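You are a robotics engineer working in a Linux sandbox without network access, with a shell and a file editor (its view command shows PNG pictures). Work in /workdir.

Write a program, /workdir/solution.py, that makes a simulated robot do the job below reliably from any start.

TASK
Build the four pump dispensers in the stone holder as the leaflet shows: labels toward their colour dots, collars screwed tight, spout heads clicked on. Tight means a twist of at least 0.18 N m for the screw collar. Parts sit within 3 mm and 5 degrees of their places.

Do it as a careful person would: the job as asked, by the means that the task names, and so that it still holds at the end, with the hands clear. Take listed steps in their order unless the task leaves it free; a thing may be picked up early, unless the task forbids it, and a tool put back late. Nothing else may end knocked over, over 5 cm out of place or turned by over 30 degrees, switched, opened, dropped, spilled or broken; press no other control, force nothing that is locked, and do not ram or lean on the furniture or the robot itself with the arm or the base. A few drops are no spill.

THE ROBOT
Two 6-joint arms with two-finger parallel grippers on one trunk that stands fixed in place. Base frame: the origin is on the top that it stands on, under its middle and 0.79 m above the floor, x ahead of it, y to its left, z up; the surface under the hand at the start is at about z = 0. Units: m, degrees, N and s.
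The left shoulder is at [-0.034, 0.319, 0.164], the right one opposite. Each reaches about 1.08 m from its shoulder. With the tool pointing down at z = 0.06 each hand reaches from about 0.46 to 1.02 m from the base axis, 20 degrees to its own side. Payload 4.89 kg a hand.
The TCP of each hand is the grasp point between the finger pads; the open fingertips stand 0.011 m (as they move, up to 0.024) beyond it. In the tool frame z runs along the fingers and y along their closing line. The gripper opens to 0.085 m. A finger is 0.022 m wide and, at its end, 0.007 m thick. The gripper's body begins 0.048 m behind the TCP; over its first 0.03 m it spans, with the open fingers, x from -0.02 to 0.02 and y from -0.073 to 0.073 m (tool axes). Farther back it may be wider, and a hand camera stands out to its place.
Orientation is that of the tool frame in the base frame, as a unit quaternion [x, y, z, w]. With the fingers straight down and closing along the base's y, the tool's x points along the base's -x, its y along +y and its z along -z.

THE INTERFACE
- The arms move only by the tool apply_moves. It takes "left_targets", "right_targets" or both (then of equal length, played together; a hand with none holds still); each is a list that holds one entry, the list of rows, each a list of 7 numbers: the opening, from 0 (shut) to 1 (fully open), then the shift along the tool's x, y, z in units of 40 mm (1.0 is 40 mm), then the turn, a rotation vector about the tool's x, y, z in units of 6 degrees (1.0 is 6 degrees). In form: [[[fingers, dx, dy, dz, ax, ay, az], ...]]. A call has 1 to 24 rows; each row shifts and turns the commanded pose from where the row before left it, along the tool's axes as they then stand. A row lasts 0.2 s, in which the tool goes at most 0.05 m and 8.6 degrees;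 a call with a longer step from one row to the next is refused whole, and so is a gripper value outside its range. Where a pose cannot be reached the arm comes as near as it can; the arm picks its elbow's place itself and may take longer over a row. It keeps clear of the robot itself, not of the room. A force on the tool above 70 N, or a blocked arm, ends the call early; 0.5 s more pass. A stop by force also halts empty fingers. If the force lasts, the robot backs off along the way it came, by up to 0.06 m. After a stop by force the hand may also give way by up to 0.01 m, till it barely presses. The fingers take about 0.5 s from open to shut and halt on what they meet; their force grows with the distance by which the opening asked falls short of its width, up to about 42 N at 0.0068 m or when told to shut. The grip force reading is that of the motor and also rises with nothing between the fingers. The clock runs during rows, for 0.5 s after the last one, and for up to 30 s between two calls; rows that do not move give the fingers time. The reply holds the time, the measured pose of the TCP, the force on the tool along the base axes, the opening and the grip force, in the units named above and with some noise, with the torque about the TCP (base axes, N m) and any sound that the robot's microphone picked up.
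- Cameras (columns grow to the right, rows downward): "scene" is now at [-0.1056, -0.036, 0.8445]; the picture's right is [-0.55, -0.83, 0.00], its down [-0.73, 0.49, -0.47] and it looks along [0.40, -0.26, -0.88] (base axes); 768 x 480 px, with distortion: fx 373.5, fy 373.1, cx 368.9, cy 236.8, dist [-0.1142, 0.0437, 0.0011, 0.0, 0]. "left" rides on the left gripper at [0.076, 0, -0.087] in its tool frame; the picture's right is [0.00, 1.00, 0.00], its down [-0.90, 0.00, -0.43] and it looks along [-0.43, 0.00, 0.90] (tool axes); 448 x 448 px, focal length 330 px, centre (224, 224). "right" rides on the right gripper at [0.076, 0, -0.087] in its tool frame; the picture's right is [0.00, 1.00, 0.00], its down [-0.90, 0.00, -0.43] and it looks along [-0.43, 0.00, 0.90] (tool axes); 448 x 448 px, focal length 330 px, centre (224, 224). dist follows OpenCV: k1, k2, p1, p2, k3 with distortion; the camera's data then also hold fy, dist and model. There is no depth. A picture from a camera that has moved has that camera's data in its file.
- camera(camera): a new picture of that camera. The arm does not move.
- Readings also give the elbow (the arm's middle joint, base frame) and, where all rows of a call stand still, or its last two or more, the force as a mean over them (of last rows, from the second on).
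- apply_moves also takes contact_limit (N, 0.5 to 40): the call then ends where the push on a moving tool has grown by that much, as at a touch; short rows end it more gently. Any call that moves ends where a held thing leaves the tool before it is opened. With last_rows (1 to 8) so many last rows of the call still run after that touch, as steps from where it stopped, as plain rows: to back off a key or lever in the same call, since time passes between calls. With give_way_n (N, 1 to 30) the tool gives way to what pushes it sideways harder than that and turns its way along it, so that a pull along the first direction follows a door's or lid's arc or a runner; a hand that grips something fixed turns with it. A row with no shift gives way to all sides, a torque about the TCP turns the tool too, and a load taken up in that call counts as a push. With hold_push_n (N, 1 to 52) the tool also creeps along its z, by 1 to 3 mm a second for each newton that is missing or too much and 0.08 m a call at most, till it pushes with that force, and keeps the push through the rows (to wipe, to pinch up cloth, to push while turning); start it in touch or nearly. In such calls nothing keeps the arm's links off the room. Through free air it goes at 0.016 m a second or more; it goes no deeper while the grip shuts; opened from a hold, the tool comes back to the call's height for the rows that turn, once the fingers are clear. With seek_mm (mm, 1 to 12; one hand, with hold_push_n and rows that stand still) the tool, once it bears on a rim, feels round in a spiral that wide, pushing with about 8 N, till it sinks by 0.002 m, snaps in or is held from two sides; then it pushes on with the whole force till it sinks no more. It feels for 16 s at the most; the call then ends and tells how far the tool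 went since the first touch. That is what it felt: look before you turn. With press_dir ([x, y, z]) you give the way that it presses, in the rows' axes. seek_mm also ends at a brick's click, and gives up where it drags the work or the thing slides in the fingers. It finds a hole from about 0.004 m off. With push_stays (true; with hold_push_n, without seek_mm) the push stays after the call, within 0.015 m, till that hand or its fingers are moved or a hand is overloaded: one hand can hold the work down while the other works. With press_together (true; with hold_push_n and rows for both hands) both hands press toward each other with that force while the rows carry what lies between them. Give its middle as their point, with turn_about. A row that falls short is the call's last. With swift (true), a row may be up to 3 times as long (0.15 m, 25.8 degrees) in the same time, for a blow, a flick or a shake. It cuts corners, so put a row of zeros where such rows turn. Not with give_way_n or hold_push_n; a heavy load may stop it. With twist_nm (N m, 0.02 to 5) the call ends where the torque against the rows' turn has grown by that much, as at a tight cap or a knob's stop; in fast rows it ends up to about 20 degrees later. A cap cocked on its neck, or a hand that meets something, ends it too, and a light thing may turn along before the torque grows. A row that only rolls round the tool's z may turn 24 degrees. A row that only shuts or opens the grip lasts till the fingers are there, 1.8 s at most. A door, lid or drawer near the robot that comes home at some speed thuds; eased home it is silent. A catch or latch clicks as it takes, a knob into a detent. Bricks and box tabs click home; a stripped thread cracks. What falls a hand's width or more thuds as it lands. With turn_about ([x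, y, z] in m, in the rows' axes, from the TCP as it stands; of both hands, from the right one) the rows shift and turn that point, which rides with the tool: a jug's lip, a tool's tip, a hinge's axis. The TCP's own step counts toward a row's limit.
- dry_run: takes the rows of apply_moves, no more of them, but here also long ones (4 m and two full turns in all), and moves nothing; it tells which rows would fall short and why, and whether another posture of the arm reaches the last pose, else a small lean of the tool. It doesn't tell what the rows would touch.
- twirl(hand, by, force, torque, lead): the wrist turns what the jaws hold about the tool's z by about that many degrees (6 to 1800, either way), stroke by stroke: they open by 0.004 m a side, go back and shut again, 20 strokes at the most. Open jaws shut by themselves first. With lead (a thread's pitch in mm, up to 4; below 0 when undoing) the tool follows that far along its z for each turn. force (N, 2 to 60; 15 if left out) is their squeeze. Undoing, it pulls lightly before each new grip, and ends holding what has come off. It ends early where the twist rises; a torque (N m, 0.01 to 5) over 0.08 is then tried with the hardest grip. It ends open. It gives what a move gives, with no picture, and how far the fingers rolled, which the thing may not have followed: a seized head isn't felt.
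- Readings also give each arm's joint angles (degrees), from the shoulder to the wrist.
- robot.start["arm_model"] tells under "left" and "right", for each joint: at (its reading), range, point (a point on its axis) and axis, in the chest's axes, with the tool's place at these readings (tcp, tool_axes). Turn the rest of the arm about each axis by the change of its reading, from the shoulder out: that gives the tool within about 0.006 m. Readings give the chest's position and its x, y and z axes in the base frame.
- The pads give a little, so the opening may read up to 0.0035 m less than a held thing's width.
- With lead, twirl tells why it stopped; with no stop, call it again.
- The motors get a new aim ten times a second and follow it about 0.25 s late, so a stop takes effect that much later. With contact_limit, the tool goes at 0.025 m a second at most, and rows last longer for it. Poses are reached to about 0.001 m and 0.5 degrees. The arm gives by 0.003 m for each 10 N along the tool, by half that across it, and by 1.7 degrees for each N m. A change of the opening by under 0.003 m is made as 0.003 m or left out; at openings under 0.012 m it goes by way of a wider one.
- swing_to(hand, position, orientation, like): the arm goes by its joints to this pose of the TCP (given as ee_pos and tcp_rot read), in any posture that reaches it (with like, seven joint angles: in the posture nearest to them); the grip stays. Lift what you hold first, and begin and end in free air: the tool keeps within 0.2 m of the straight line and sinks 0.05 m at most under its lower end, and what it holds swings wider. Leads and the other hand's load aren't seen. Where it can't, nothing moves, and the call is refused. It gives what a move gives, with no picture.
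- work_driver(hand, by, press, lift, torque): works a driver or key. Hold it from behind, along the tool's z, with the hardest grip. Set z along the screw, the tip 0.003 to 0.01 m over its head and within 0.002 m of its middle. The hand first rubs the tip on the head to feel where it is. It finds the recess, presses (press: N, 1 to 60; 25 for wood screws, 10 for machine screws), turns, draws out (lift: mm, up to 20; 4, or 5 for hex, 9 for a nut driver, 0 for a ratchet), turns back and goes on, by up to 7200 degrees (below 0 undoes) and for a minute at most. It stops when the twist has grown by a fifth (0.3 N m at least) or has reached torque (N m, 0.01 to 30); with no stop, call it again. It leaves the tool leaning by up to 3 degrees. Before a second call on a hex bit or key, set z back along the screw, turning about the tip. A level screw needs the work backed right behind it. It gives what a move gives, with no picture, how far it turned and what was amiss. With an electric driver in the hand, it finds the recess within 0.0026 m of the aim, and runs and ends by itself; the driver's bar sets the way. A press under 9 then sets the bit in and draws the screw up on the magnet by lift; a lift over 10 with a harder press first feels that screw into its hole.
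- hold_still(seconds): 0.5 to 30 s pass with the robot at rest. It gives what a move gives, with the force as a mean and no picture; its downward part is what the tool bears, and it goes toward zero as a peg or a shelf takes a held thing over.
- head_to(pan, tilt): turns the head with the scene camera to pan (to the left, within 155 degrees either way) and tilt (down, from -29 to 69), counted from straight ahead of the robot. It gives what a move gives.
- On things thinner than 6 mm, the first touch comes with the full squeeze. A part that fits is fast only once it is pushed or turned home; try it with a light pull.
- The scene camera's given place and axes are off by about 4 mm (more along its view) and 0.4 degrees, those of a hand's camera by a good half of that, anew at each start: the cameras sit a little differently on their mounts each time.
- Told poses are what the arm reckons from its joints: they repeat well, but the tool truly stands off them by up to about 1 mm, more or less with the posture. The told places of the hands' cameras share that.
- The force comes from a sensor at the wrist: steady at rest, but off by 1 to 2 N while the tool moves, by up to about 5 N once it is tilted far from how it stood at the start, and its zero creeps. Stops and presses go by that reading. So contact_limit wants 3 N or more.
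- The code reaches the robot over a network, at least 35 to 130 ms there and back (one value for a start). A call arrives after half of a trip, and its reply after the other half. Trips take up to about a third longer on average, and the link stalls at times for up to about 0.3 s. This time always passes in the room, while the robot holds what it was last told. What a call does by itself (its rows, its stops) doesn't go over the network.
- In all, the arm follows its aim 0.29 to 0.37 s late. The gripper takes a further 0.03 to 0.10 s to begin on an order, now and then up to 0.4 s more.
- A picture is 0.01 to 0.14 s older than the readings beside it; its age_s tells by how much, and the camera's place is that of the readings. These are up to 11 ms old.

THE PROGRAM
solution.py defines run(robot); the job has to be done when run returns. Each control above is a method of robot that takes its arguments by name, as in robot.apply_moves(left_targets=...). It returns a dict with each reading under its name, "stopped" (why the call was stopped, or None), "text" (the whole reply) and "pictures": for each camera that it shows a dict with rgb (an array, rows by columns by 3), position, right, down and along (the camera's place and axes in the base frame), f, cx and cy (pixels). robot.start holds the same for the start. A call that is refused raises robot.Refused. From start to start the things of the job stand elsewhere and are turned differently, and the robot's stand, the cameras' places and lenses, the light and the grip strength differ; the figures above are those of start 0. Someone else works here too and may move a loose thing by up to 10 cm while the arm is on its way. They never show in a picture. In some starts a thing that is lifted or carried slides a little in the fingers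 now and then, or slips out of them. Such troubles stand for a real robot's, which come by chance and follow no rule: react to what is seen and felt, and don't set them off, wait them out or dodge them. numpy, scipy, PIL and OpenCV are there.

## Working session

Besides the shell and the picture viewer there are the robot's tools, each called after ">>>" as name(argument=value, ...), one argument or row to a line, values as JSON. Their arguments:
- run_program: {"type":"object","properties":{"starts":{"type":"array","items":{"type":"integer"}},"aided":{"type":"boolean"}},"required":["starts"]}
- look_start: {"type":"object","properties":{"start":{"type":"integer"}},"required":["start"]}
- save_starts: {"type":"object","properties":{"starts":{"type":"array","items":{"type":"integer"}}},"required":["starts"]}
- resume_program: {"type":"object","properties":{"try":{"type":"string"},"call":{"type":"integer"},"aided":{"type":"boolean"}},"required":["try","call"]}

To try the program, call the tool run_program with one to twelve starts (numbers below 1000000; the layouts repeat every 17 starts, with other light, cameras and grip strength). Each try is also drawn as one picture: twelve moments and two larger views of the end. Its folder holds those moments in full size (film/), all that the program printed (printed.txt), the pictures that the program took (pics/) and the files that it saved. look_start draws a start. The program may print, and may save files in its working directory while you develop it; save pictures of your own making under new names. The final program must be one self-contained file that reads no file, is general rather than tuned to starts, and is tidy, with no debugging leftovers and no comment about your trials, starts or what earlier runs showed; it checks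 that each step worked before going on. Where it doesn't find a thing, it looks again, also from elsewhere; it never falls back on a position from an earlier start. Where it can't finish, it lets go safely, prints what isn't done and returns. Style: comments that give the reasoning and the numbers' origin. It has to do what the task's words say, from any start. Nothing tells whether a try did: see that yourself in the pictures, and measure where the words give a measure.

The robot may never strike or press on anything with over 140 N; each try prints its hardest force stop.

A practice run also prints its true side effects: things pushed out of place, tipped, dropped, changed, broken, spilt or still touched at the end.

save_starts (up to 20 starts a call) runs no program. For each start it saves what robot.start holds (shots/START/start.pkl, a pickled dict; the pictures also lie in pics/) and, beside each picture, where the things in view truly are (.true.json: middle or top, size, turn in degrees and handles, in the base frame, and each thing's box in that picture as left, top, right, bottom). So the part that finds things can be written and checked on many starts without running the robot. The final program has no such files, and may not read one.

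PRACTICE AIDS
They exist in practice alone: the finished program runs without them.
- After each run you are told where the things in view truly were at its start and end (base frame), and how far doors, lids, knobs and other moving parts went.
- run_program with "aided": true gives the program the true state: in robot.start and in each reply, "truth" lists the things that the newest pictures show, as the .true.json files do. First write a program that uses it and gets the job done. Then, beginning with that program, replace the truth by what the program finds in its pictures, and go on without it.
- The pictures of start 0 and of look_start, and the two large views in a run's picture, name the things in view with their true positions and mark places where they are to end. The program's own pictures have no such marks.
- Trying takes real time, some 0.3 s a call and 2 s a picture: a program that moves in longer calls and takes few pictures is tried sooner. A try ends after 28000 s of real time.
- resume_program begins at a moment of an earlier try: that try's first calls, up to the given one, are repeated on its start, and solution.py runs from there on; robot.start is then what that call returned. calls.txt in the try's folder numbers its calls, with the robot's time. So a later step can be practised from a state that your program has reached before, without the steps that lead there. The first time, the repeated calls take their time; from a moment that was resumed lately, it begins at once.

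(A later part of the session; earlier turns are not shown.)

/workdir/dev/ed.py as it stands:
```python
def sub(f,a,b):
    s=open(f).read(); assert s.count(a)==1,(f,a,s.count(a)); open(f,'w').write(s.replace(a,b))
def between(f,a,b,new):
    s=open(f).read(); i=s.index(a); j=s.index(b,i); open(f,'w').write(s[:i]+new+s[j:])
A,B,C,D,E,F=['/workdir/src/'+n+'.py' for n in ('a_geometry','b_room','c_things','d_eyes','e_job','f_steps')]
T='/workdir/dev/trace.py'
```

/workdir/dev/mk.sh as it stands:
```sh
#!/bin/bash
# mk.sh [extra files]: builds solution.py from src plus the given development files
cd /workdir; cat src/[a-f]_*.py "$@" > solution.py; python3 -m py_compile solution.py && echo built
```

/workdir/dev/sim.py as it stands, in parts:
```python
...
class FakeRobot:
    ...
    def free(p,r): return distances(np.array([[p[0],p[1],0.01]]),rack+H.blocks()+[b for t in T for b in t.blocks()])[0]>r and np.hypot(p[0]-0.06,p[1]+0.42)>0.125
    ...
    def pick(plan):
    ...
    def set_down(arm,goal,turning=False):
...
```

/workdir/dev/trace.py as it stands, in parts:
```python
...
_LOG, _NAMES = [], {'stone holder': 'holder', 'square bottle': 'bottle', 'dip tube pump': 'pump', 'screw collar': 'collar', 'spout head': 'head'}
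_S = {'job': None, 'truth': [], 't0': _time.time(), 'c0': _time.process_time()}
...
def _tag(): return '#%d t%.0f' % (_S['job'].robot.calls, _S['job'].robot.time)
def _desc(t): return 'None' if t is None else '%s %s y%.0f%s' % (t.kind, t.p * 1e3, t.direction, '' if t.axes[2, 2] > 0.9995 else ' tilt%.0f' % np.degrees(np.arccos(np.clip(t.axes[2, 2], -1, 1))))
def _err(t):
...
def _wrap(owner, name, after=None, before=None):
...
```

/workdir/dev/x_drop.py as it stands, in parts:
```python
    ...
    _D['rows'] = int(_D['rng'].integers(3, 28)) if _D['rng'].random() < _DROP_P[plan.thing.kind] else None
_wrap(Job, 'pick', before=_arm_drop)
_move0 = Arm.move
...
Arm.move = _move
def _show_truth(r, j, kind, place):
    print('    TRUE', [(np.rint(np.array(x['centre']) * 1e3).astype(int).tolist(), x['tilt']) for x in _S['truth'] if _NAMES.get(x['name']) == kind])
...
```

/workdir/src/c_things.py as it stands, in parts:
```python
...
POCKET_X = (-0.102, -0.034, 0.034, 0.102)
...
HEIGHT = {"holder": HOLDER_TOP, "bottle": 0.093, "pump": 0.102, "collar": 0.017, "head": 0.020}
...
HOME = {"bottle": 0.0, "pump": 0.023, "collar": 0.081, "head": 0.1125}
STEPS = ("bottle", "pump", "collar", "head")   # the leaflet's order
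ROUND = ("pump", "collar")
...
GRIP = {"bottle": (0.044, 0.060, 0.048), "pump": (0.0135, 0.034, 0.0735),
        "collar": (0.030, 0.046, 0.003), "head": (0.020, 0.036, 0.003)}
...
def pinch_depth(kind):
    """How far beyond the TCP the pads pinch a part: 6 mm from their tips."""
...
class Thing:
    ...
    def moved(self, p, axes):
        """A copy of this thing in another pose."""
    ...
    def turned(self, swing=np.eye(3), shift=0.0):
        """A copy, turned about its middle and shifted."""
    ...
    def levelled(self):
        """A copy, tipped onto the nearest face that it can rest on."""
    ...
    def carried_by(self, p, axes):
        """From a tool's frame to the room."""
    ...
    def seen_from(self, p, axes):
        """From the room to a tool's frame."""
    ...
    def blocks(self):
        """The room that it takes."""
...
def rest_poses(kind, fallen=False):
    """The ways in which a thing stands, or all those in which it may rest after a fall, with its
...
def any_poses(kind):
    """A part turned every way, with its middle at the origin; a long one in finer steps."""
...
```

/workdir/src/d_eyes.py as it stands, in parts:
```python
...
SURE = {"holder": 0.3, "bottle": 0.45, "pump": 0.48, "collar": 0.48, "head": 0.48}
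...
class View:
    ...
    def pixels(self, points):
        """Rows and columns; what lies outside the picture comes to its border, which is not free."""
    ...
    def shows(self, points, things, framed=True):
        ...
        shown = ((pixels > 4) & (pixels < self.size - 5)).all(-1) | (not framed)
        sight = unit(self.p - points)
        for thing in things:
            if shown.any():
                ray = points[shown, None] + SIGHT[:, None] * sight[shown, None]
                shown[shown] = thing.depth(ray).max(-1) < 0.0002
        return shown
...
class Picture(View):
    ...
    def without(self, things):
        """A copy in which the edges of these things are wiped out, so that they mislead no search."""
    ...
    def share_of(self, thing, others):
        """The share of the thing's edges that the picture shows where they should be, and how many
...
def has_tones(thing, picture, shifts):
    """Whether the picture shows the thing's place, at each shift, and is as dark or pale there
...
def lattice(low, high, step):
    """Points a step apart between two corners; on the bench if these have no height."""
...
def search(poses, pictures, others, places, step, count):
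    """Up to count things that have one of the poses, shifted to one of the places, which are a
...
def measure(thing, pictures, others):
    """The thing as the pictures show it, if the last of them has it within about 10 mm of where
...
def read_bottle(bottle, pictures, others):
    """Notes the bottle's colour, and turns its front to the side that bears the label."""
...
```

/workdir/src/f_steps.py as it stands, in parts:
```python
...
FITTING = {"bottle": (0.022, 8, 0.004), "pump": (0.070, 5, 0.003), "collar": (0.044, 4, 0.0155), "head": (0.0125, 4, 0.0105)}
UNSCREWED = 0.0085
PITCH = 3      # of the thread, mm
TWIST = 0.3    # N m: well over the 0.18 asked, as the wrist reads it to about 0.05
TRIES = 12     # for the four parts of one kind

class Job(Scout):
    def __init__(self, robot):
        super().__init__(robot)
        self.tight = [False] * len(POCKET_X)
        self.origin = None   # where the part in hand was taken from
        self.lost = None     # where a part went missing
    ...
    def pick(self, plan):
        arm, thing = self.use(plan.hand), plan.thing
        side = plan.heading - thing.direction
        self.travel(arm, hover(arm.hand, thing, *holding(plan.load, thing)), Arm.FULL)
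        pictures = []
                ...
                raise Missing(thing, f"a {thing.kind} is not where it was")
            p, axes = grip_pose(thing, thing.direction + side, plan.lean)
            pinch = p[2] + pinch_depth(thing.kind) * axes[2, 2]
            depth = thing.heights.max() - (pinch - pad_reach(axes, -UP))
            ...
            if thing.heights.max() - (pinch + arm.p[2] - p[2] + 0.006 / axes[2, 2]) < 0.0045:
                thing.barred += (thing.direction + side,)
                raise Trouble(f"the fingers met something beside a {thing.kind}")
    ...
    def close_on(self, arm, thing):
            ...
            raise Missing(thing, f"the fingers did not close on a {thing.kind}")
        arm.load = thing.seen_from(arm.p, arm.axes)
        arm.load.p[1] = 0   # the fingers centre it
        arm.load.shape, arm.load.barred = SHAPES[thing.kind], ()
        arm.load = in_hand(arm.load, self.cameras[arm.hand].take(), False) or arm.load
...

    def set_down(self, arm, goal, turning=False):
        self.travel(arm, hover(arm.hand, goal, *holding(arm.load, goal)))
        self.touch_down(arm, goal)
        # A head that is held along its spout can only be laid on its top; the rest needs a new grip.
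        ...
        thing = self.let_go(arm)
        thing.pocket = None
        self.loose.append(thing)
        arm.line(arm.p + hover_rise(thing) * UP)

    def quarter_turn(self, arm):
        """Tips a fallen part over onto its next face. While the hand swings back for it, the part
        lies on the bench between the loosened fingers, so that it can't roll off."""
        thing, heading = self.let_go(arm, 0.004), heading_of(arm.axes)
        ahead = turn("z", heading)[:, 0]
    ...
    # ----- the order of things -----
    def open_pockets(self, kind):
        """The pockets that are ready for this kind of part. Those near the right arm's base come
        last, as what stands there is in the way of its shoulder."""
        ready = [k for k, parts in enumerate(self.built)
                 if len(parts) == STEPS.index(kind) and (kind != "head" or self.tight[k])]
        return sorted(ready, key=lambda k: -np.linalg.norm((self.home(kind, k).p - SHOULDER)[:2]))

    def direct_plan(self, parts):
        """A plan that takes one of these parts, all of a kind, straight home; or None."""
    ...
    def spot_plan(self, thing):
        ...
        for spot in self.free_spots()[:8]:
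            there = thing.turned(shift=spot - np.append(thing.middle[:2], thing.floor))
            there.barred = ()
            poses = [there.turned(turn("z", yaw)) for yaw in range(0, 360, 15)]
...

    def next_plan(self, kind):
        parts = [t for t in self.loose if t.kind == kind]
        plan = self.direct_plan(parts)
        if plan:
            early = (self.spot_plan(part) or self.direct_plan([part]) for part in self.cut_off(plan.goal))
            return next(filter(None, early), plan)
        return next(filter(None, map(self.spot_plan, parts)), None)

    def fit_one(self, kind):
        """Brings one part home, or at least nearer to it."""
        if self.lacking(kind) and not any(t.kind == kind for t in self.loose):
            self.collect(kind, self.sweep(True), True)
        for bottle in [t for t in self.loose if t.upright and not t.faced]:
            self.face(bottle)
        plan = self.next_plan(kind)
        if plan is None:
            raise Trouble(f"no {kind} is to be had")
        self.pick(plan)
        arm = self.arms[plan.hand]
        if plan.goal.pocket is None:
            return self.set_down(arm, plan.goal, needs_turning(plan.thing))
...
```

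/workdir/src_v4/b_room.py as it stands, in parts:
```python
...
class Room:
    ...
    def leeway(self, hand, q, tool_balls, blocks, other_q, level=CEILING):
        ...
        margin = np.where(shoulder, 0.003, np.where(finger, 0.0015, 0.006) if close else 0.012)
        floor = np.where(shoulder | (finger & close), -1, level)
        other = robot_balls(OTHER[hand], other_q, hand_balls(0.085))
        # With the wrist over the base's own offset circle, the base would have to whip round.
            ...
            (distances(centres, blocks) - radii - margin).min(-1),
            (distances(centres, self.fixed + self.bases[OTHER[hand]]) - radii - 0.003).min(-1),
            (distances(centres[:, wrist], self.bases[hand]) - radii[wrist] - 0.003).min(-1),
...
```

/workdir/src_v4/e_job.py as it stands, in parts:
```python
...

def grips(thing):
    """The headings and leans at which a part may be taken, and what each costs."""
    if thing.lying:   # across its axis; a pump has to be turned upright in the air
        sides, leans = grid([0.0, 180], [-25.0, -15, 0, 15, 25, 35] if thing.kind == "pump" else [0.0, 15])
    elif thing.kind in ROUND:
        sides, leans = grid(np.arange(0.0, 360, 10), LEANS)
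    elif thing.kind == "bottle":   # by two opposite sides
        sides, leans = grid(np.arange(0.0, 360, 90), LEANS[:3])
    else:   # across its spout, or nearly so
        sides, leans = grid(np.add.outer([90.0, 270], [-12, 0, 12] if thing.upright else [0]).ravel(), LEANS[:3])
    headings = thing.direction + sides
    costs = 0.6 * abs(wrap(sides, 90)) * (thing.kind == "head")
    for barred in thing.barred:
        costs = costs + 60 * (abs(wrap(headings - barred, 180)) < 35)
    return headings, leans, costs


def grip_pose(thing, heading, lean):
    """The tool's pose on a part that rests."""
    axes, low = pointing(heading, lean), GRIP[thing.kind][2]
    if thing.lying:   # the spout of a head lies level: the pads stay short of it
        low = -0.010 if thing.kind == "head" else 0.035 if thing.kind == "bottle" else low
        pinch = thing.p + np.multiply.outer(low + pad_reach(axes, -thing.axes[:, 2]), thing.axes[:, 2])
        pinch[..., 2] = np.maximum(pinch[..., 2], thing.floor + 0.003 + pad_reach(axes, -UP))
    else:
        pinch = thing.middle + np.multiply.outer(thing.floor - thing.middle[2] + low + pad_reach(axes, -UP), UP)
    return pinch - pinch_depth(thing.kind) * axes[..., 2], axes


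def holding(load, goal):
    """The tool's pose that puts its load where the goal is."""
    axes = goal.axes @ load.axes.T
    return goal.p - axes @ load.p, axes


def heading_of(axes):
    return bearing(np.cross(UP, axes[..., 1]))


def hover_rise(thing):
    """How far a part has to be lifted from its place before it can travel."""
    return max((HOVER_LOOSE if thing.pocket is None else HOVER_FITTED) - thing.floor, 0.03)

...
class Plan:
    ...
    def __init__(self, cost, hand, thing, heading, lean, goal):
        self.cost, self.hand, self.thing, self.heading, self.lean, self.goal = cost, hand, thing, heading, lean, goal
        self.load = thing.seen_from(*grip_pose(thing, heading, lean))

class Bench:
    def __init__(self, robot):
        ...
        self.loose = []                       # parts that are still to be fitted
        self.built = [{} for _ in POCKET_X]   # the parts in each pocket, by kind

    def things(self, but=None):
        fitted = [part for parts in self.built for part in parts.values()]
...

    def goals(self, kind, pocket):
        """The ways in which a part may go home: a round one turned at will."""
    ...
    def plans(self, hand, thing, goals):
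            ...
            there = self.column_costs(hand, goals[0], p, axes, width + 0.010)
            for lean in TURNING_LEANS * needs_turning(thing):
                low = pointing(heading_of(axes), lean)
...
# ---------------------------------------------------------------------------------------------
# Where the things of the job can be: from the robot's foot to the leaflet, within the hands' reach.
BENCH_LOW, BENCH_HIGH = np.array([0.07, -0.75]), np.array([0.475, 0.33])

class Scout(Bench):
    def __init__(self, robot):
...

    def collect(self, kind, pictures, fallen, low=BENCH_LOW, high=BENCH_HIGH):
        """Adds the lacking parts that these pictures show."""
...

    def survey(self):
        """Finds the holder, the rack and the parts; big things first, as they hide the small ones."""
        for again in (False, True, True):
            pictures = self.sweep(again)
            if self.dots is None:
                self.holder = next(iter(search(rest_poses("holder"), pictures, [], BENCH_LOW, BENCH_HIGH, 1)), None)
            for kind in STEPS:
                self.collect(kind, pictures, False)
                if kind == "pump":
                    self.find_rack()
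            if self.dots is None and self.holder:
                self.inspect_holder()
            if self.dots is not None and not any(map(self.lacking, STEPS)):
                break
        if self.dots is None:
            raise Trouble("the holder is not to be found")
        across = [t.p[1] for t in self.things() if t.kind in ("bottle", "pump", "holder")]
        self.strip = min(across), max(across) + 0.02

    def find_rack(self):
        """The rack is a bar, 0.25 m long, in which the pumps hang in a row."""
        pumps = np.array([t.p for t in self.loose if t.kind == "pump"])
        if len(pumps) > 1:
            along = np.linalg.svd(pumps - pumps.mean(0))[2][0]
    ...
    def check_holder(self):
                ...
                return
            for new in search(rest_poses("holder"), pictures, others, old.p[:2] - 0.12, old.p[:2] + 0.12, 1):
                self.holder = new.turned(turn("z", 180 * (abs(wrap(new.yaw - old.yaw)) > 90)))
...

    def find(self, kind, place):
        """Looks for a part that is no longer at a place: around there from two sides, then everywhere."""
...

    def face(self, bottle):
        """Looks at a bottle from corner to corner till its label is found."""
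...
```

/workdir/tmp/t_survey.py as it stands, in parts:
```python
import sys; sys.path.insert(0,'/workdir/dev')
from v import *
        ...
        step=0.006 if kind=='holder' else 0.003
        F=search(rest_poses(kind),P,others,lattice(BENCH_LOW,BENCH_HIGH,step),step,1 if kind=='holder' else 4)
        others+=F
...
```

View /workdir/tmp/m.png

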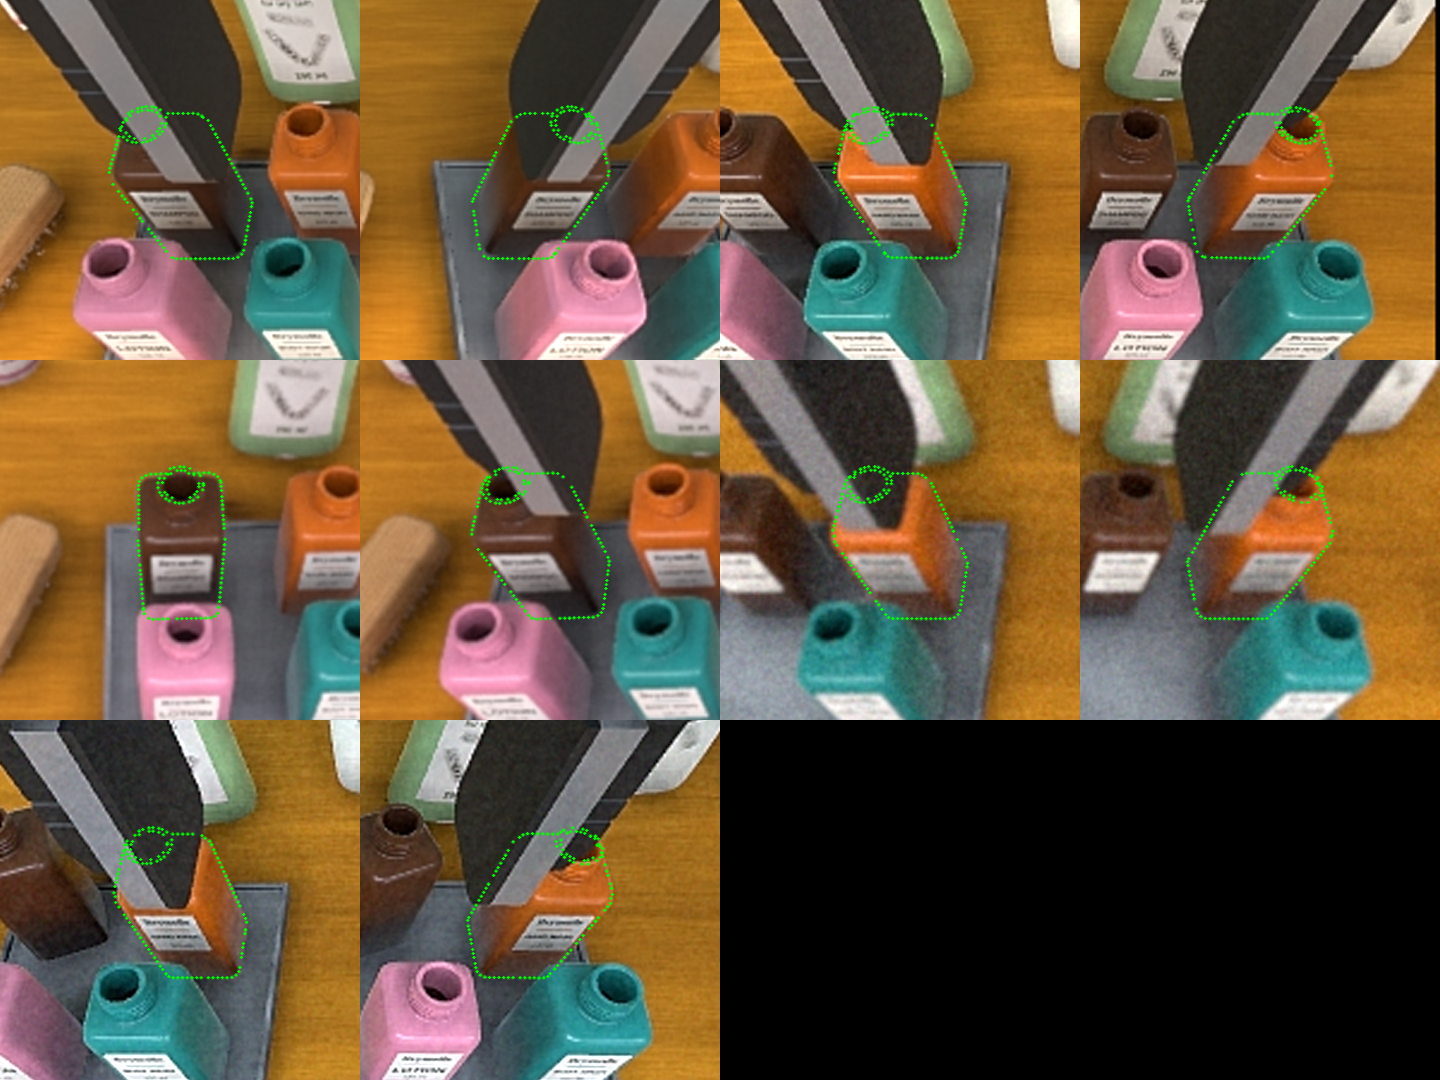

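```bash
cd /workdir; export OMP_NUM_THREADS=1 OPENBLAS_NUM_THREADS=1; python3 - <<'E'
import sys; sys.path.insert(0,'/workdir/dev')
from ed import *
sub(D,"""        sight = unit(self.p - points)
        for thing in things:""","""        sight = unit(self.p - points)
        far = shown & framed & (np.linalg.norm(self.p - points, axis=-1) > 0.24)   # their rays end before the hand
        if far.any():
            shown[far] = self.free[self.pixels(points[far])]
        for thing in things:""")

# ---- scouting
between(E,"# Where the things of the job can be:","class Scout",'''# Where the things of the job are laid out: from the robot's foot to the leaflet, within the hands' reach.
LAID_OUT = (0.07, -0.75), (0.475, 0.33)
ROLLED = (-0.10, -0.85), (0.53, 0.55)   # how far a fallen part may roll and still be got at


''')
between(E,"    def collect(","    def find_rack(",'''    def survey(self):
        """Finds the holder, the rack and the parts; big things first, as they hide the small ones."""
        for again in (False, True, True):
            pictures = self.sweep(again)
            if self.dots is None:
                self.holder = next(iter(search(rest_poses("holder"), pictures, [], lattice(*LAID_OUT, 0.006), 0.006, 1)), None)
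            for kind in filter(self.lacking, STEPS):
                for part in search(rest_poses(kind), pictures, self.things(), lattice(*LAID_OUT, 0.003), 0.003, self.lacking(kind)):
                    self.loose.append(part)
                if kind == "pump":
                    self.find_rack()
            for bottle in (t for t in self.loose if not t.faced):
                read_bottle(bottle, pictures, self.things(bottle))
            if self.dots is None and self.holder:
                self.inspect_holder()
            if self.dots is not None and not any(map(self.lacking, STEPS)):
                break
        if self.dots is None:
            raise Trouble("the holder is not to be found")
        across = [t.p[1] for t in self.things() if t.kind in ("bottle", "pump", "holder")]
        self.strip = min(across), max(across) + 0.02

''')
sub(E,"""                for part in search(rest_poses(kind), pictures, self.things(), lattice(*LAID_OUT, 0.003), 0.003, self.lacking(kind)):
                    self.loose.append(part)
""","""                self.loose += search(rest_poses(kind), pictures, self.things(), lattice(*LAID_OUT, 0.003), 0.003, self.lacking(kind))
""")
sub(E,"others, old.p[:2] - 0.12, old.p[:2] + 0.12, 1):","others, lattice(old.p[:2] - 0.12, old.p[:2] + 0.12, 0.006), 0.006, 1):")
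between(E,"    def find(self, kind, place):","    def face(",'''    def find(self, kind, place=None):
        """Looks for a lacking part: around the place where it was lost, from two sides, and then
        everywhere. Tells whether it was found."""
        decoys = []
        if place is not None:
            place = np.append(place[:2], 0)
            first = self.look_around([(place, 0.33)])
            if self.follow_up(kind, first, decoys, False):
                return True
            second = self.look_around([(place, 0.42, heading_of(self.arms[self.hand].axes) + 150, 15)])
            if self.follow_up(kind, first + second, decoys, True):
                return True
        return self.follow_up(kind, self.sweep(True), decoys, True)

    def follow_up(self, kind, pictures, decoys, perched):
        """Takes a close look at whatever may be the part in these pictures: on the bench, then in
        its place, and with perched, on top of something. Notes where it was fooled."""
        others = self.things()
        bare = [picture.without(others) for picture in pictures]
        step = 0.005 if kind == "bottle" else 0.003

        def leads_on(poses, places, step):
            avoid = self.room.fixed[len(BACKDROP):] + sum(self.room.bases.values(), []) + [post(d, 0.015, 1) for d in decoys]
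            for guess in search(poses, bare, others, places[distances(places, avoid) > 0], step, 3):
                if self.examine(guess):
                    return True
                decoys.append(guess.middle)
            return False

        if leads_on(rest_poses(kind, fallen=True), lattice(*ROLLED, step), step) or self.fell_home(kind, pictures):
            return True
        if not perched:
            return False
        places = lattice((*LAID_OUT[0], 0.015), (*LAID_OUT[1], 0.14), step + 0.001)
        perches = [b for t in others if t.kind in ("holder", "rack") or t.pocket is not None for b in t.blocks()]
        return leads_on(any_poses(kind), places[distances(places, perches) < 0.012 + HEIGHT[kind] / 4], step + 0.001)

    def examine(self, guess):
        """Looks at what may be a part from two sides; if it is one, notes how it truly rests."""
        kind, others, middle = guess.kind, self.things(), guess.middle
        pictures = self.look_around([(middle, 0.22, None, 20)])
        pictures += self.look_around([(middle, 0.22, heading_of(self.arms[self.hand].axes) + 100, 20)])
        poses = any_poses(kind) + [pose.turned(shift=-pose.middle) for pose in rest_poses(kind, fallen=True) + [guess]]
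        places = lattice(middle - [0.018, 0.018, 0.012], middle + [0.018, 0.018, 0.033], 0.003)
        for part in search(poses, [picture.without(others) for picture in pictures], others, places, 0.003, 1):
            if part.floor < -0.005 or min(picture.share_of(part, others)[0] or 1 for picture in pictures) < SURE[kind]:
                return False
            standing = part.upright and measure(rest_poses(kind)[0].moved(part.p, turn("z", part.yaw)), pictures, others)
            self.loose.append(standing if standing and standing.score > part.score - 0.08 else part)
            return True
        return False

    def fell_home(self, kind, pictures):
        """Whether a pump or a collar that slipped out over its bottle went into place by itself."""
        for pocket in self.open_pockets(kind) if kind in ROUND else []:
            part = self.home(kind, pocket)
            part.p += np.append(self.built[pocket]["bottle"].p[:2] - part.p[:2], UNSCREWED * (kind == "collar"))
            if any(measure(part, [picture], self.things()) for picture in pictures):
                for picture in self.look_around([(part.middle + 0.03 * UP, 0.2, self.holder.yaw - 90, 20)]):
                    seen = measure(part, [picture], self.things())
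                    if seen and seen.score > 0.6 and has_tones(seen, picture, np.zeros(3)):
                        self.built[pocket][kind] = seen
                        return True
        return False

''')
# open_pockets and tight move up to the Bench
between(F,"    def open_pockets(","    def direct_plan(","")
sub(F,"        self.tight = [False] * len(POCKET_X)\n","")
sub(E,"""        self.built = [{} for _ in POCKET_X]   # the parts in each pocket, by kind
""","""        self.built = [{} for _ in POCKET_X]   # the parts in each pocket, by kind
        self.tight = [False] * len(POCKET_X)
""")
sub(E,"""    def goals(self, kind, pocket):""",'''    def open_pockets(self, kind):
        """The pockets that are ready for this kind of part. Those near the right arm's base come
        last, as what stands there is in the way of its shoulder."""
        ready = [k for k, parts in enumerate(self.built)
                 if len(parts) == STEPS.index(kind) and (kind != "head" or self.tight[k])]
        return sorted(ready, key=lambda k: -np.linalg.norm((self.home(kind, k).p - SHOULDER)[:2]))

    def goals(self, kind, pocket):''')
sub(F,"UNSCREWED = 0.0085\n","")
sub(C,"""STEPS = ("bottle",""","""UNSCREWED = 0.0085                             # how much higher a collar lies before it is screwed on
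STEPS = ("bottle",""")

# ---- grips
between(E,"def grips(thing):","def holding(",'''def grips(thing):
    """The headings and leans at which a part may be taken, and what each costs."""
    if thing.lying:   # across its axis
        sides = [0.0, 180]
    elif thing.kind in ROUND:
        sides = np.arange(0.0, 360, 10)
    elif thing.kind == "bottle":   # by two opposite sides
        sides = np.arange(0.0, 360, 90)
    else:   # across its spout, or nearly so
        sides = np.add.outer([90.0, 270], [-12, 0, 12] if thing.upright else [0]).ravel()
    sides, leans = grid(sides, np.union1d(-LEANS[:3], LEANS) if thing.fallen else LEANS if thing.kind in ROUND else LEANS[:3])
    headings = thing.direction + sides
    costs = 0.6 * abs(wrap(sides, 90)) * (thing.kind == "head")
    for barred in thing.barred:
        costs = costs + 60 * (abs(wrap(headings - barred, 180)) < 35)
    return headings, leans, costs


def grip_pose(thing, heading, lean):
    """The tool's pose on a part that rests."""
    axes, axis, low = pointing(heading, lean), thing.axes[:, 2], GRIP[thing.kind][2]
    lowest = thing.floor + pad_reach(axes, -UP)   # with the pads' tips on its floor
    if not thing.lying:
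        pinch = thing.middle + np.multiply.outer(lowest + low - thing.middle[2], axis / axis[2])
    else:   # a pump by its boss, a head short of its spout, the others in their middle
        reach = pad_reach(axes, -axis)
        along = {"pump": low + reach, "head": 0.012 - pad_reach(axes, axis)}.get(thing.kind, HEIGHT[thing.kind] / 2 + 0 * reach)
        pinch = thing.p + np.multiply.outer(along, axis)
        pinch[..., 2] = np.maximum(pinch[..., 2], lowest + 0.003)
    return pinch - pinch_depth(thing.kind) * axes[..., 2], axes


def gripped(thing, p, axes):
    """A part in the tool's frame, once the fingers have centred it and laid it flat against the pads."""
    load = thing.seen_from(p, axes)
    across = load.axes[1] * [1, 1, 0]   # the closing line in the part's own frame
    if thing.kind == "bottle":
        across = across * (abs(across) == abs(across).max())
    load = load.turned(Rotation.align_vectors([0, 1, 0], load.axes @ unit(across))[0].as_matrix())
    load.p[1] = 0
    return load


''')
sub(E,"self.load = thing.seen_from(*grip_pose(thing, heading, lean))","self.load = gripped(thing, *grip_pose(thing, heading, lean))")
sub(E,"""    return max((HOVER_LOOSE if thing.pocket is None else HOVER_FITTED) - thing.floor, 0.03)""",
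"""    return max((HOVER_LOOSE if thing.pocket is None and thing.floor < 0.03 else HOVER_FITTED) - thing.floor, 0.03)""")
sub(E,"""    return not thing.upright and thing.kind != "pump\"""","""    return thing.fallen and thing.kind != "pump\"""")
sub(E,"for lean in TURNING_LEANS * needs_turning(thing):","for lean in TURNING_LEANS if needs_turning(thing) and not goals[0].upright else ():")
sub(B,"""            (distances(centres, self.fixed + self.bases[OTHER[hand]]) - radii - 0.003).min(-1),""",
"""            (distances(centres[:, ~reaching], self.fixed + self.bases[OTHER[hand]]) - radii[~reaching] - 0.003).min(-1),""")
sub(B,"""        floor = np.where(shoulder | (finger & close), -1, level)
""","""        reaching = finger & close
        floor = np.where(shoulder | reaching, -1, level)
""")

# ---- steps
sub(F,"""        side = plan.heading - thing.direction
""","")
sub(F,"""            p, axes = grip_pose(thing, thing.direction + side, plan.lean)
""","""            p, axes = grip_pose(thing, heading_of(holding(plan.load, thing)[1]), plan.lean)
""")
sub(F,"thing.barred += (thing.direction + side,)","thing.barred += (heading_of(axes),)")
sub(F,"""        arm.load = thing.seen_from(arm.p, arm.axes)
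        arm.load.p[1] = 0   # the fingers centre it
""","""        arm.load = gripped(thing, arm.p, arm.axes)
""")
sub(F,"""    def set_down(self, arm, goal, turning=False):
""","""    def set_down(self, arm, goal, turning=False):
        \"\"\"Puts the load on the bench; with turning, on its foot if this grip allows it.\"\"\"
""")
sub(F,"""        thing.pocket = None
        self.loose.append(thing)
        arm.line(arm.p + hover_rise(thing) * UP)
""","""        arm.line(arm.p + hover_rise(thing) * UP)
        if not thing.fallen:
            self.loose.append(thing)
        elif not self.examine(thing):
            raise Missing(thing, f"a {thing.kind} did not stay where it was put")
""")
sub(F,"""            there = thing.turned(shift=spot - np.append(thing.middle[:2], thing.floor))
""","""            there = thing.levelled() if needs_turning(thing) else thing
            there = there.turned(shift=spot - np.append(there.middle[:2], there.floor))
""")
between(F,"    def next_plan(","        for bottle in [t for t in self.loose if t.upright",'''    def next_plan(self, kind):
        """Fallen parts come first, as they may lie in the way or roll on."""
        parts = [t for t in self.loose if t.kind == kind]
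        for group in ([t for t in parts if t.fallen], [t for t in parts if not t.fallen]):
            plan = self.direct_plan(group)
            if plan:
                early = (self.spot_plan(part) or self.direct_plan([part]) for part in self.cut_off(plan.goal))
                return next(filter(None, early), plan)
            plan = next(filter(None, map(self.spot_plan, group)), None)
            if plan:
                return plan
        raise Trouble(f"no hand gets at a {kind}")

    def fit_one(self, kind):
        """Brings one part home, or at least nearer to it."""
        if not any(t.kind == kind for t in self.loose):
            if not self.find(kind):
                raise Trouble(f"a {kind} is not to be found")
            return
''')
sub(F,"if t.upright and not t.faced]:","if not t.fallen and not t.faced]:")
sub(F,"""        plan = self.next_plan(kind)
        if plan is None:
            raise Trouble(f"no {kind} is to be had")
        self.pick(plan)
        arm = self.arms[plan.hand]
""","""        plan = self.next_plan(kind)
        self.pick(plan)
        arm = self.arms[plan.hand]
""")
sub(F,"TRIES = 12 ","TRIES = 14 ")
sub(T,"_wrap(Job, 'pick', before","""_wrap(Job, 'examine', lambda r, j, g: print('  EXAMINE', _tag(), _desc(g), '->', r and _desc(j.loose[-1]) + ' fallen %s sc %.2f' % (j.loose[-1].fallen, j.loose[-1].score) + _err(j.loose[-1])))
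_wrap(Job, 'fell_home', lambda r, j, k, P: r and print('  FELL HOME', _tag(), k))
_wrap(Job, 'pick', before""")
sub('/workdir/dev/x_drop.py',"def _show_truth(r, j, kind, place):","def _show_truth(r, j, kind, place=None):")
E
sed -i 's/lattice(BENCH_LOW,BENCH_HIGH,step)/lattice(*LAID_OUT,step)/' tmp/t_survey.py
(python3 tmp/t_survey.py 024_start14 024_start16 024_start2 > tmp/a.txt 2>&1 &) ; python3 tmp/t_survey.py 024_start7 025_start4 025_start8 > tmp/b.txt 2>&1; sleep 10; cat tmp/a.txt tmp/b.txt; cat dev/x2.py; cat dev/sim.py | head -60
```

```text
024_start14 54s hol 1/1 0.64 | bot 4/4 0.81 0.70 0.68 0.50 | pum 4/4 0.85 0.78 0.84 0.70 | col 4/4 0.86 0.80 0.80 0.69 | hea 4/4 0.82 0.75 0.78 0.72
024_start16 55s hol 1/1 0.61 | bot 4/4 0.77 0.74 0.73 0.65 | pum 4/4 0.85 0.85 0.76 0.69 | col 4/4 0.92 0.89 0.83 0.82 | hea 4/4 0.90 0.88 0.81 0.83
024_start2 48s hol 1/1 0.46 | bot 4/4 0.72 0.62 0.56 0.52 | pum 4/4 0.80 0.79 0.76 0.61 | col 4/4 0.81 0.79 0.74 0.75 | hea 4/4 0.80 0.75 0.71 0.64
024_start7 55s hol 1/1 0.68 | bot 3/4 0.73 0.72 0.64 | pum 4/4 0.83 0.81 0.80 0.63 | col 4/4 0.85 0.84 0.79 0.80 | hea 4/4 0.84 0.80 0.79 0.78
025_start4 51s hol 1/1 0.60 | bot 4/4 0.74 0.74 0.69 0.49 | pum 4/4 0.76 0.76 0.73 0.70 | col 3/4 0.78 0.72 0.70 | hea 4/4 0.83 0.80 0.79 0.72
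025_start8 49s hol 1/1 0.46 | bot 4/4 0.70 0.63 0.63 0.49 | pum 4/4 0.81 0.75 0.69 0.64 | col 4/4 0.85 0.83 0.85 0.82 | hea 4/4 0.82 0.80 0.75 0.69

def run(robot):
    a = Arm(robot, 'left'); a.opening = 0
    np.set_printoptions(precision=1, suppress=True)
    def show(tag):
        print(tag, 't', a.reply['time'], a.p * 1e3, 'f', a.force, 'm', a.torque, 'w', a.width, [l for l in a.reply['text'].split('\n') if not l.startswith(('left_', 'right_', 'chest', 'head pan', 'time'))])
    show('start'); p0, ax = a.p.copy(), a.axes.copy()
    def again():
        a.line(p0 + 0.012 * UP, ax); a.line(p0 + 0.008 * UP, ax); a.feel(p0 - 0.025 * UP, ax, 8); show('  feel')
    def truth():
        d = robot.camera(camera='left'); print('    ', [(t['name'], t['centre'], t['yaw'], t['tilt']) for t in d['truth'] if t['name'] == 'stone holder' or (t['name'] == 'square bottle' and np.hypot(t['centre'][0] - a.p[0], t['centre'][1] - a.p[1]) < 0.02)])
    truth()
    a.play(a.still(2), hold_push_n=10, seek_mm=3); show('seek'); truth()
    again()
    a.play(a.rows_to(p0 - 0.025 * UP, ax, 0.003), give_way_n=1, contact_limit=15); show('give'); truth()
    again()
    a.feel(p0 - 0.025 * UP, ax, 20); show('push20'); truth()
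    again()
    a.grip(0.048); show('loosen'); truth()
import sys; sys.path.insert(0,'/workdir/dev')
from v import *
import v
class FakeRobot:
    start=pickle.load(open('/workdir/shots/12/start.pkl','rb'))
v.Camera=lambda arm: None
def layout(rng):
    dy=rng.choice([0.1,0.05,0,-0.05,-0.1]); T=[]
    while True:
        H=Thing('holder',[rng.uniform(0.245,0.34),rng.uniform(-0.31,-0.155)+dy,0],rng.choice([0,180,90,-90])+rng.normal(0,12))
        pts=np.array([H.at(x,y,0) for x in np.linspace(-.14,.14,9) for y in (-.043,.043)])
        if pts[:,1].min()>-0.40+dy and pts[:,1].max()<-0.06+dy and np.hypot(pts[:,0]-0.06,pts[:,1]+0.42).min()>0.12 and pts[:,0].max()<0.475: break
    for x in (0.206,0.272,0.338,0.404): T.append(Thing('pump',[x,-0.493+dy,0.009]))
    rack=[block((0.305,-0.493+dy),0.125,0.016,0.049)]
    def free(p,r): return distances(np.array([[p[0],p[1],0.01]]),rack+H.blocks()+[b for t in T for b in t.blocks()])[0]>r and np.hypot(p[0]-0.06,p[1]+0.42)>0.125
    def put(kind,f,r,yaw):
        while True:
            p=f()
            if free(p,r): T.append(Thing(kind,p,yaw)); return
    for x,y in ((0.42,-0.021),(0.42,0.057),(0.343,-0.021),(0.343,0.057)):
        if rng.random()<0.75 and free((x,y+dy),0.04): T.append(Thing('bottle',[x,y+dy,0.006],-90))
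        else: put('bottle',lambda:[rng.uniform(.24,.435),rng.uniform(-0.03,0.12)+dy,0.006],0.045,rng.uniform(0,360))
    for i in range(4):
        if rng.random()<0.6: put('collar',lambda:[rng.uniform(.18,.425),-0.435+dy+rng.uniform(-.015,.015),0.006],0.026,0)
        else: put('collar',lambda:[rng.uniform(.14,.435),rng.choice([rng.uniform(-0.59,-0.525),rng.uniform(-0.39,-0.37)],p=[.8,.2])+dy,0.0],0.026,0)
        put('head',lambda:[rng.uniform(.16,.32),rng.uniform(-0.3,0.12)+dy,0.0],0.04,rng.uniform(0,360))
    return H,T
def make(name):
    job=Job(FakeRobot)
    if name.isdigit(): job.holder,job.loose=layout(np.random.default_rng(int(name)))
    else:
        T=[]
        for d in load(name):
            if d['tag']!='look_at': break
            T+=[t for t in truth(d) if not any(np.linalg.norm(t.p-o.p)<0.005 for o in T)]
        job.holder=[t for t in T if t.kind=='holder'][0]; job.loose=[t for t in T if t.kind!='holder']
    job.find_rack()
    for h in job.arms: job.arms[h].q=PARKED[h].copy()
    job.dots=np.eye(4)
    for t,c in zip([t for t in job.loose if t.kind=='bottle'],np.random.default_rng(1).permutation(4)): t.colour=job.dots[c]; t.faced=True
    across=[t.p[1] for t in job.things() if t.kind in ("bottle","pump","holder")]; job.strip=min(across),max(across)+0.02
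    def spots():
        x,y=grid(np.arange(0.16,0.42,0.015),np.arange(*job.strip,0.015)); S=np.column_stack([x,y,0*x+0.003]); room=distances(S,job.blocks()); C=[]
        for i in np.argsort(-np.minimum(room,0.1)):
            if room[i]>0.045 and abs(S[i,1]-(0.6*job.strip[1]+0.4*job.strip[0]))<0.25 and all(np.linalg.norm(S[i]-s)>0.035 for s in C): C.append(S[i])
        return C
    job.free_spots=spots
    out=job.out=[]
    def go(plan):
        if plan.hand!=job.hand: job.arms[job.hand].q=PARKED[job.hand].copy()
        job.hand=plan.hand; job.arms[plan.hand].q=hover(plan.hand,plan.goal,*holding(plan.load,plan.goal))
    def pick(plan):
        job.loose.remove(plan.thing); go(plan); out.append(plan.hand[0].upper()+('%.0f'%plan.lean if plan.lean else ''))
    def place(arm,goal,rank):
        goal.p[2]+=UNSCREWED*(goal.kind=='collar'); job.built[goal.pocket][goal.kind]=goal
    def set_down(arm,goal,turning=False):
        out[-1]+='(spot %s)'%goal.p[:2]
        job.loose.append(Thing(goal.kind,np.append(goal.middle[:2],0.003),goal.direction) if turning else goal)
    def tighten(k):
        plan=job.screwing_plan(job.built[k]['collar']); job.tight[k]=True; job.built[k]['collar'].p[2]-=UNSCREWED
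```

```bash
cd /workdir; cat > dev/x_drill.py <<'E'

_KINDS = ['head', 'collar', 'head', 'bottle', 'head', 'collar']
def _drill(j):
    j.park("left"); j.unfold(j.arms["right"]); j.survey()
    rng = np.random.default_rng(int(abs(j.robot.start['pictures']['scene']['position'][0]) * 1e6))
    for kind in _KINDS:
        def drop():
            for b in [t for t in j.loose if not t.fallen and not t.faced]: j.face(b)
            parts = [t for t in j.loose if t.kind == kind and not t.fallen]
            plan = next(filter(None, (j.choose([(parts[i], j.goals(kind, int(rng.integers(4))))]) for i in rng.permutation(len(parts)))), None)
            if plan is None: raise Trouble('drill: no plan')
            j.pick(plan); arm = j.arms[plan.hand]; state['dropped'] = True
            goal = hover(arm.hand, plan.goal, *holding(arm.load, plan.goal))
            mid = arm.q + rng.uniform(0, 0.7) * (goal - arm.q)
            try: j.travel(arm, mid)
            except Trouble as t:
                if not arm.load: raise
            print('DROP', _tag(), _desc(arm.load.carried_by(arm.p, arm.axes)))
            arm.grip(GRIP[kind][0] + 0.02); arm.grip(0); arm.stopped()
        def step():
            if not state['dropped']: return drop()
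            fallen = [t for t in j.loose if t.kind == kind and t.fallen]
            if not fallen:
                state['sweeps'] += 1
                if not j.find(kind): raise Trouble('drill: not found')
                return
            plan = j.spot_plan(fallen[0])
            if plan is None: state['sweeps'] += 1; raise Trouble('drill: no spot plan')
            j.pick(plan); j.set_down(j.arms[plan.hand], plan.goal, True)
        state = {'dropped': False, 'sweeps': 0}
        lack0 = j.lacking(kind); old = [t for t in j.loose if t.fallen]
        open_ = lambda: not state['dropped'] or j.lacking(kind) > lack0 or any(t.kind == kind and t.fallen and t not in old for t in j.loose)
        j.keep_at(step, lambda: open_() and state['sweeps'] < 1)
        print('DRILL', kind, 'FAILED' if open_() else 'ok', _tag(), 'cpu %.0f real %.0f' % (_time.process_time() - _S['c0'], _time.time() - _S['t0']))
Job.build = _drill
def _show_truth(r, j, kind, place=None):
    print('    TRUE', [(np.rint(np.array(x['centre']) * 1e3).astype(int).tolist(), x['tilt']) for x in _S['truth'] if _NAMES.get(x['name']) == kind])
_wrap(Job, 'find', _show_truth)
E
dev/mk.sh dev/trace.py dev/x_drill.py
```

```text
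built
```

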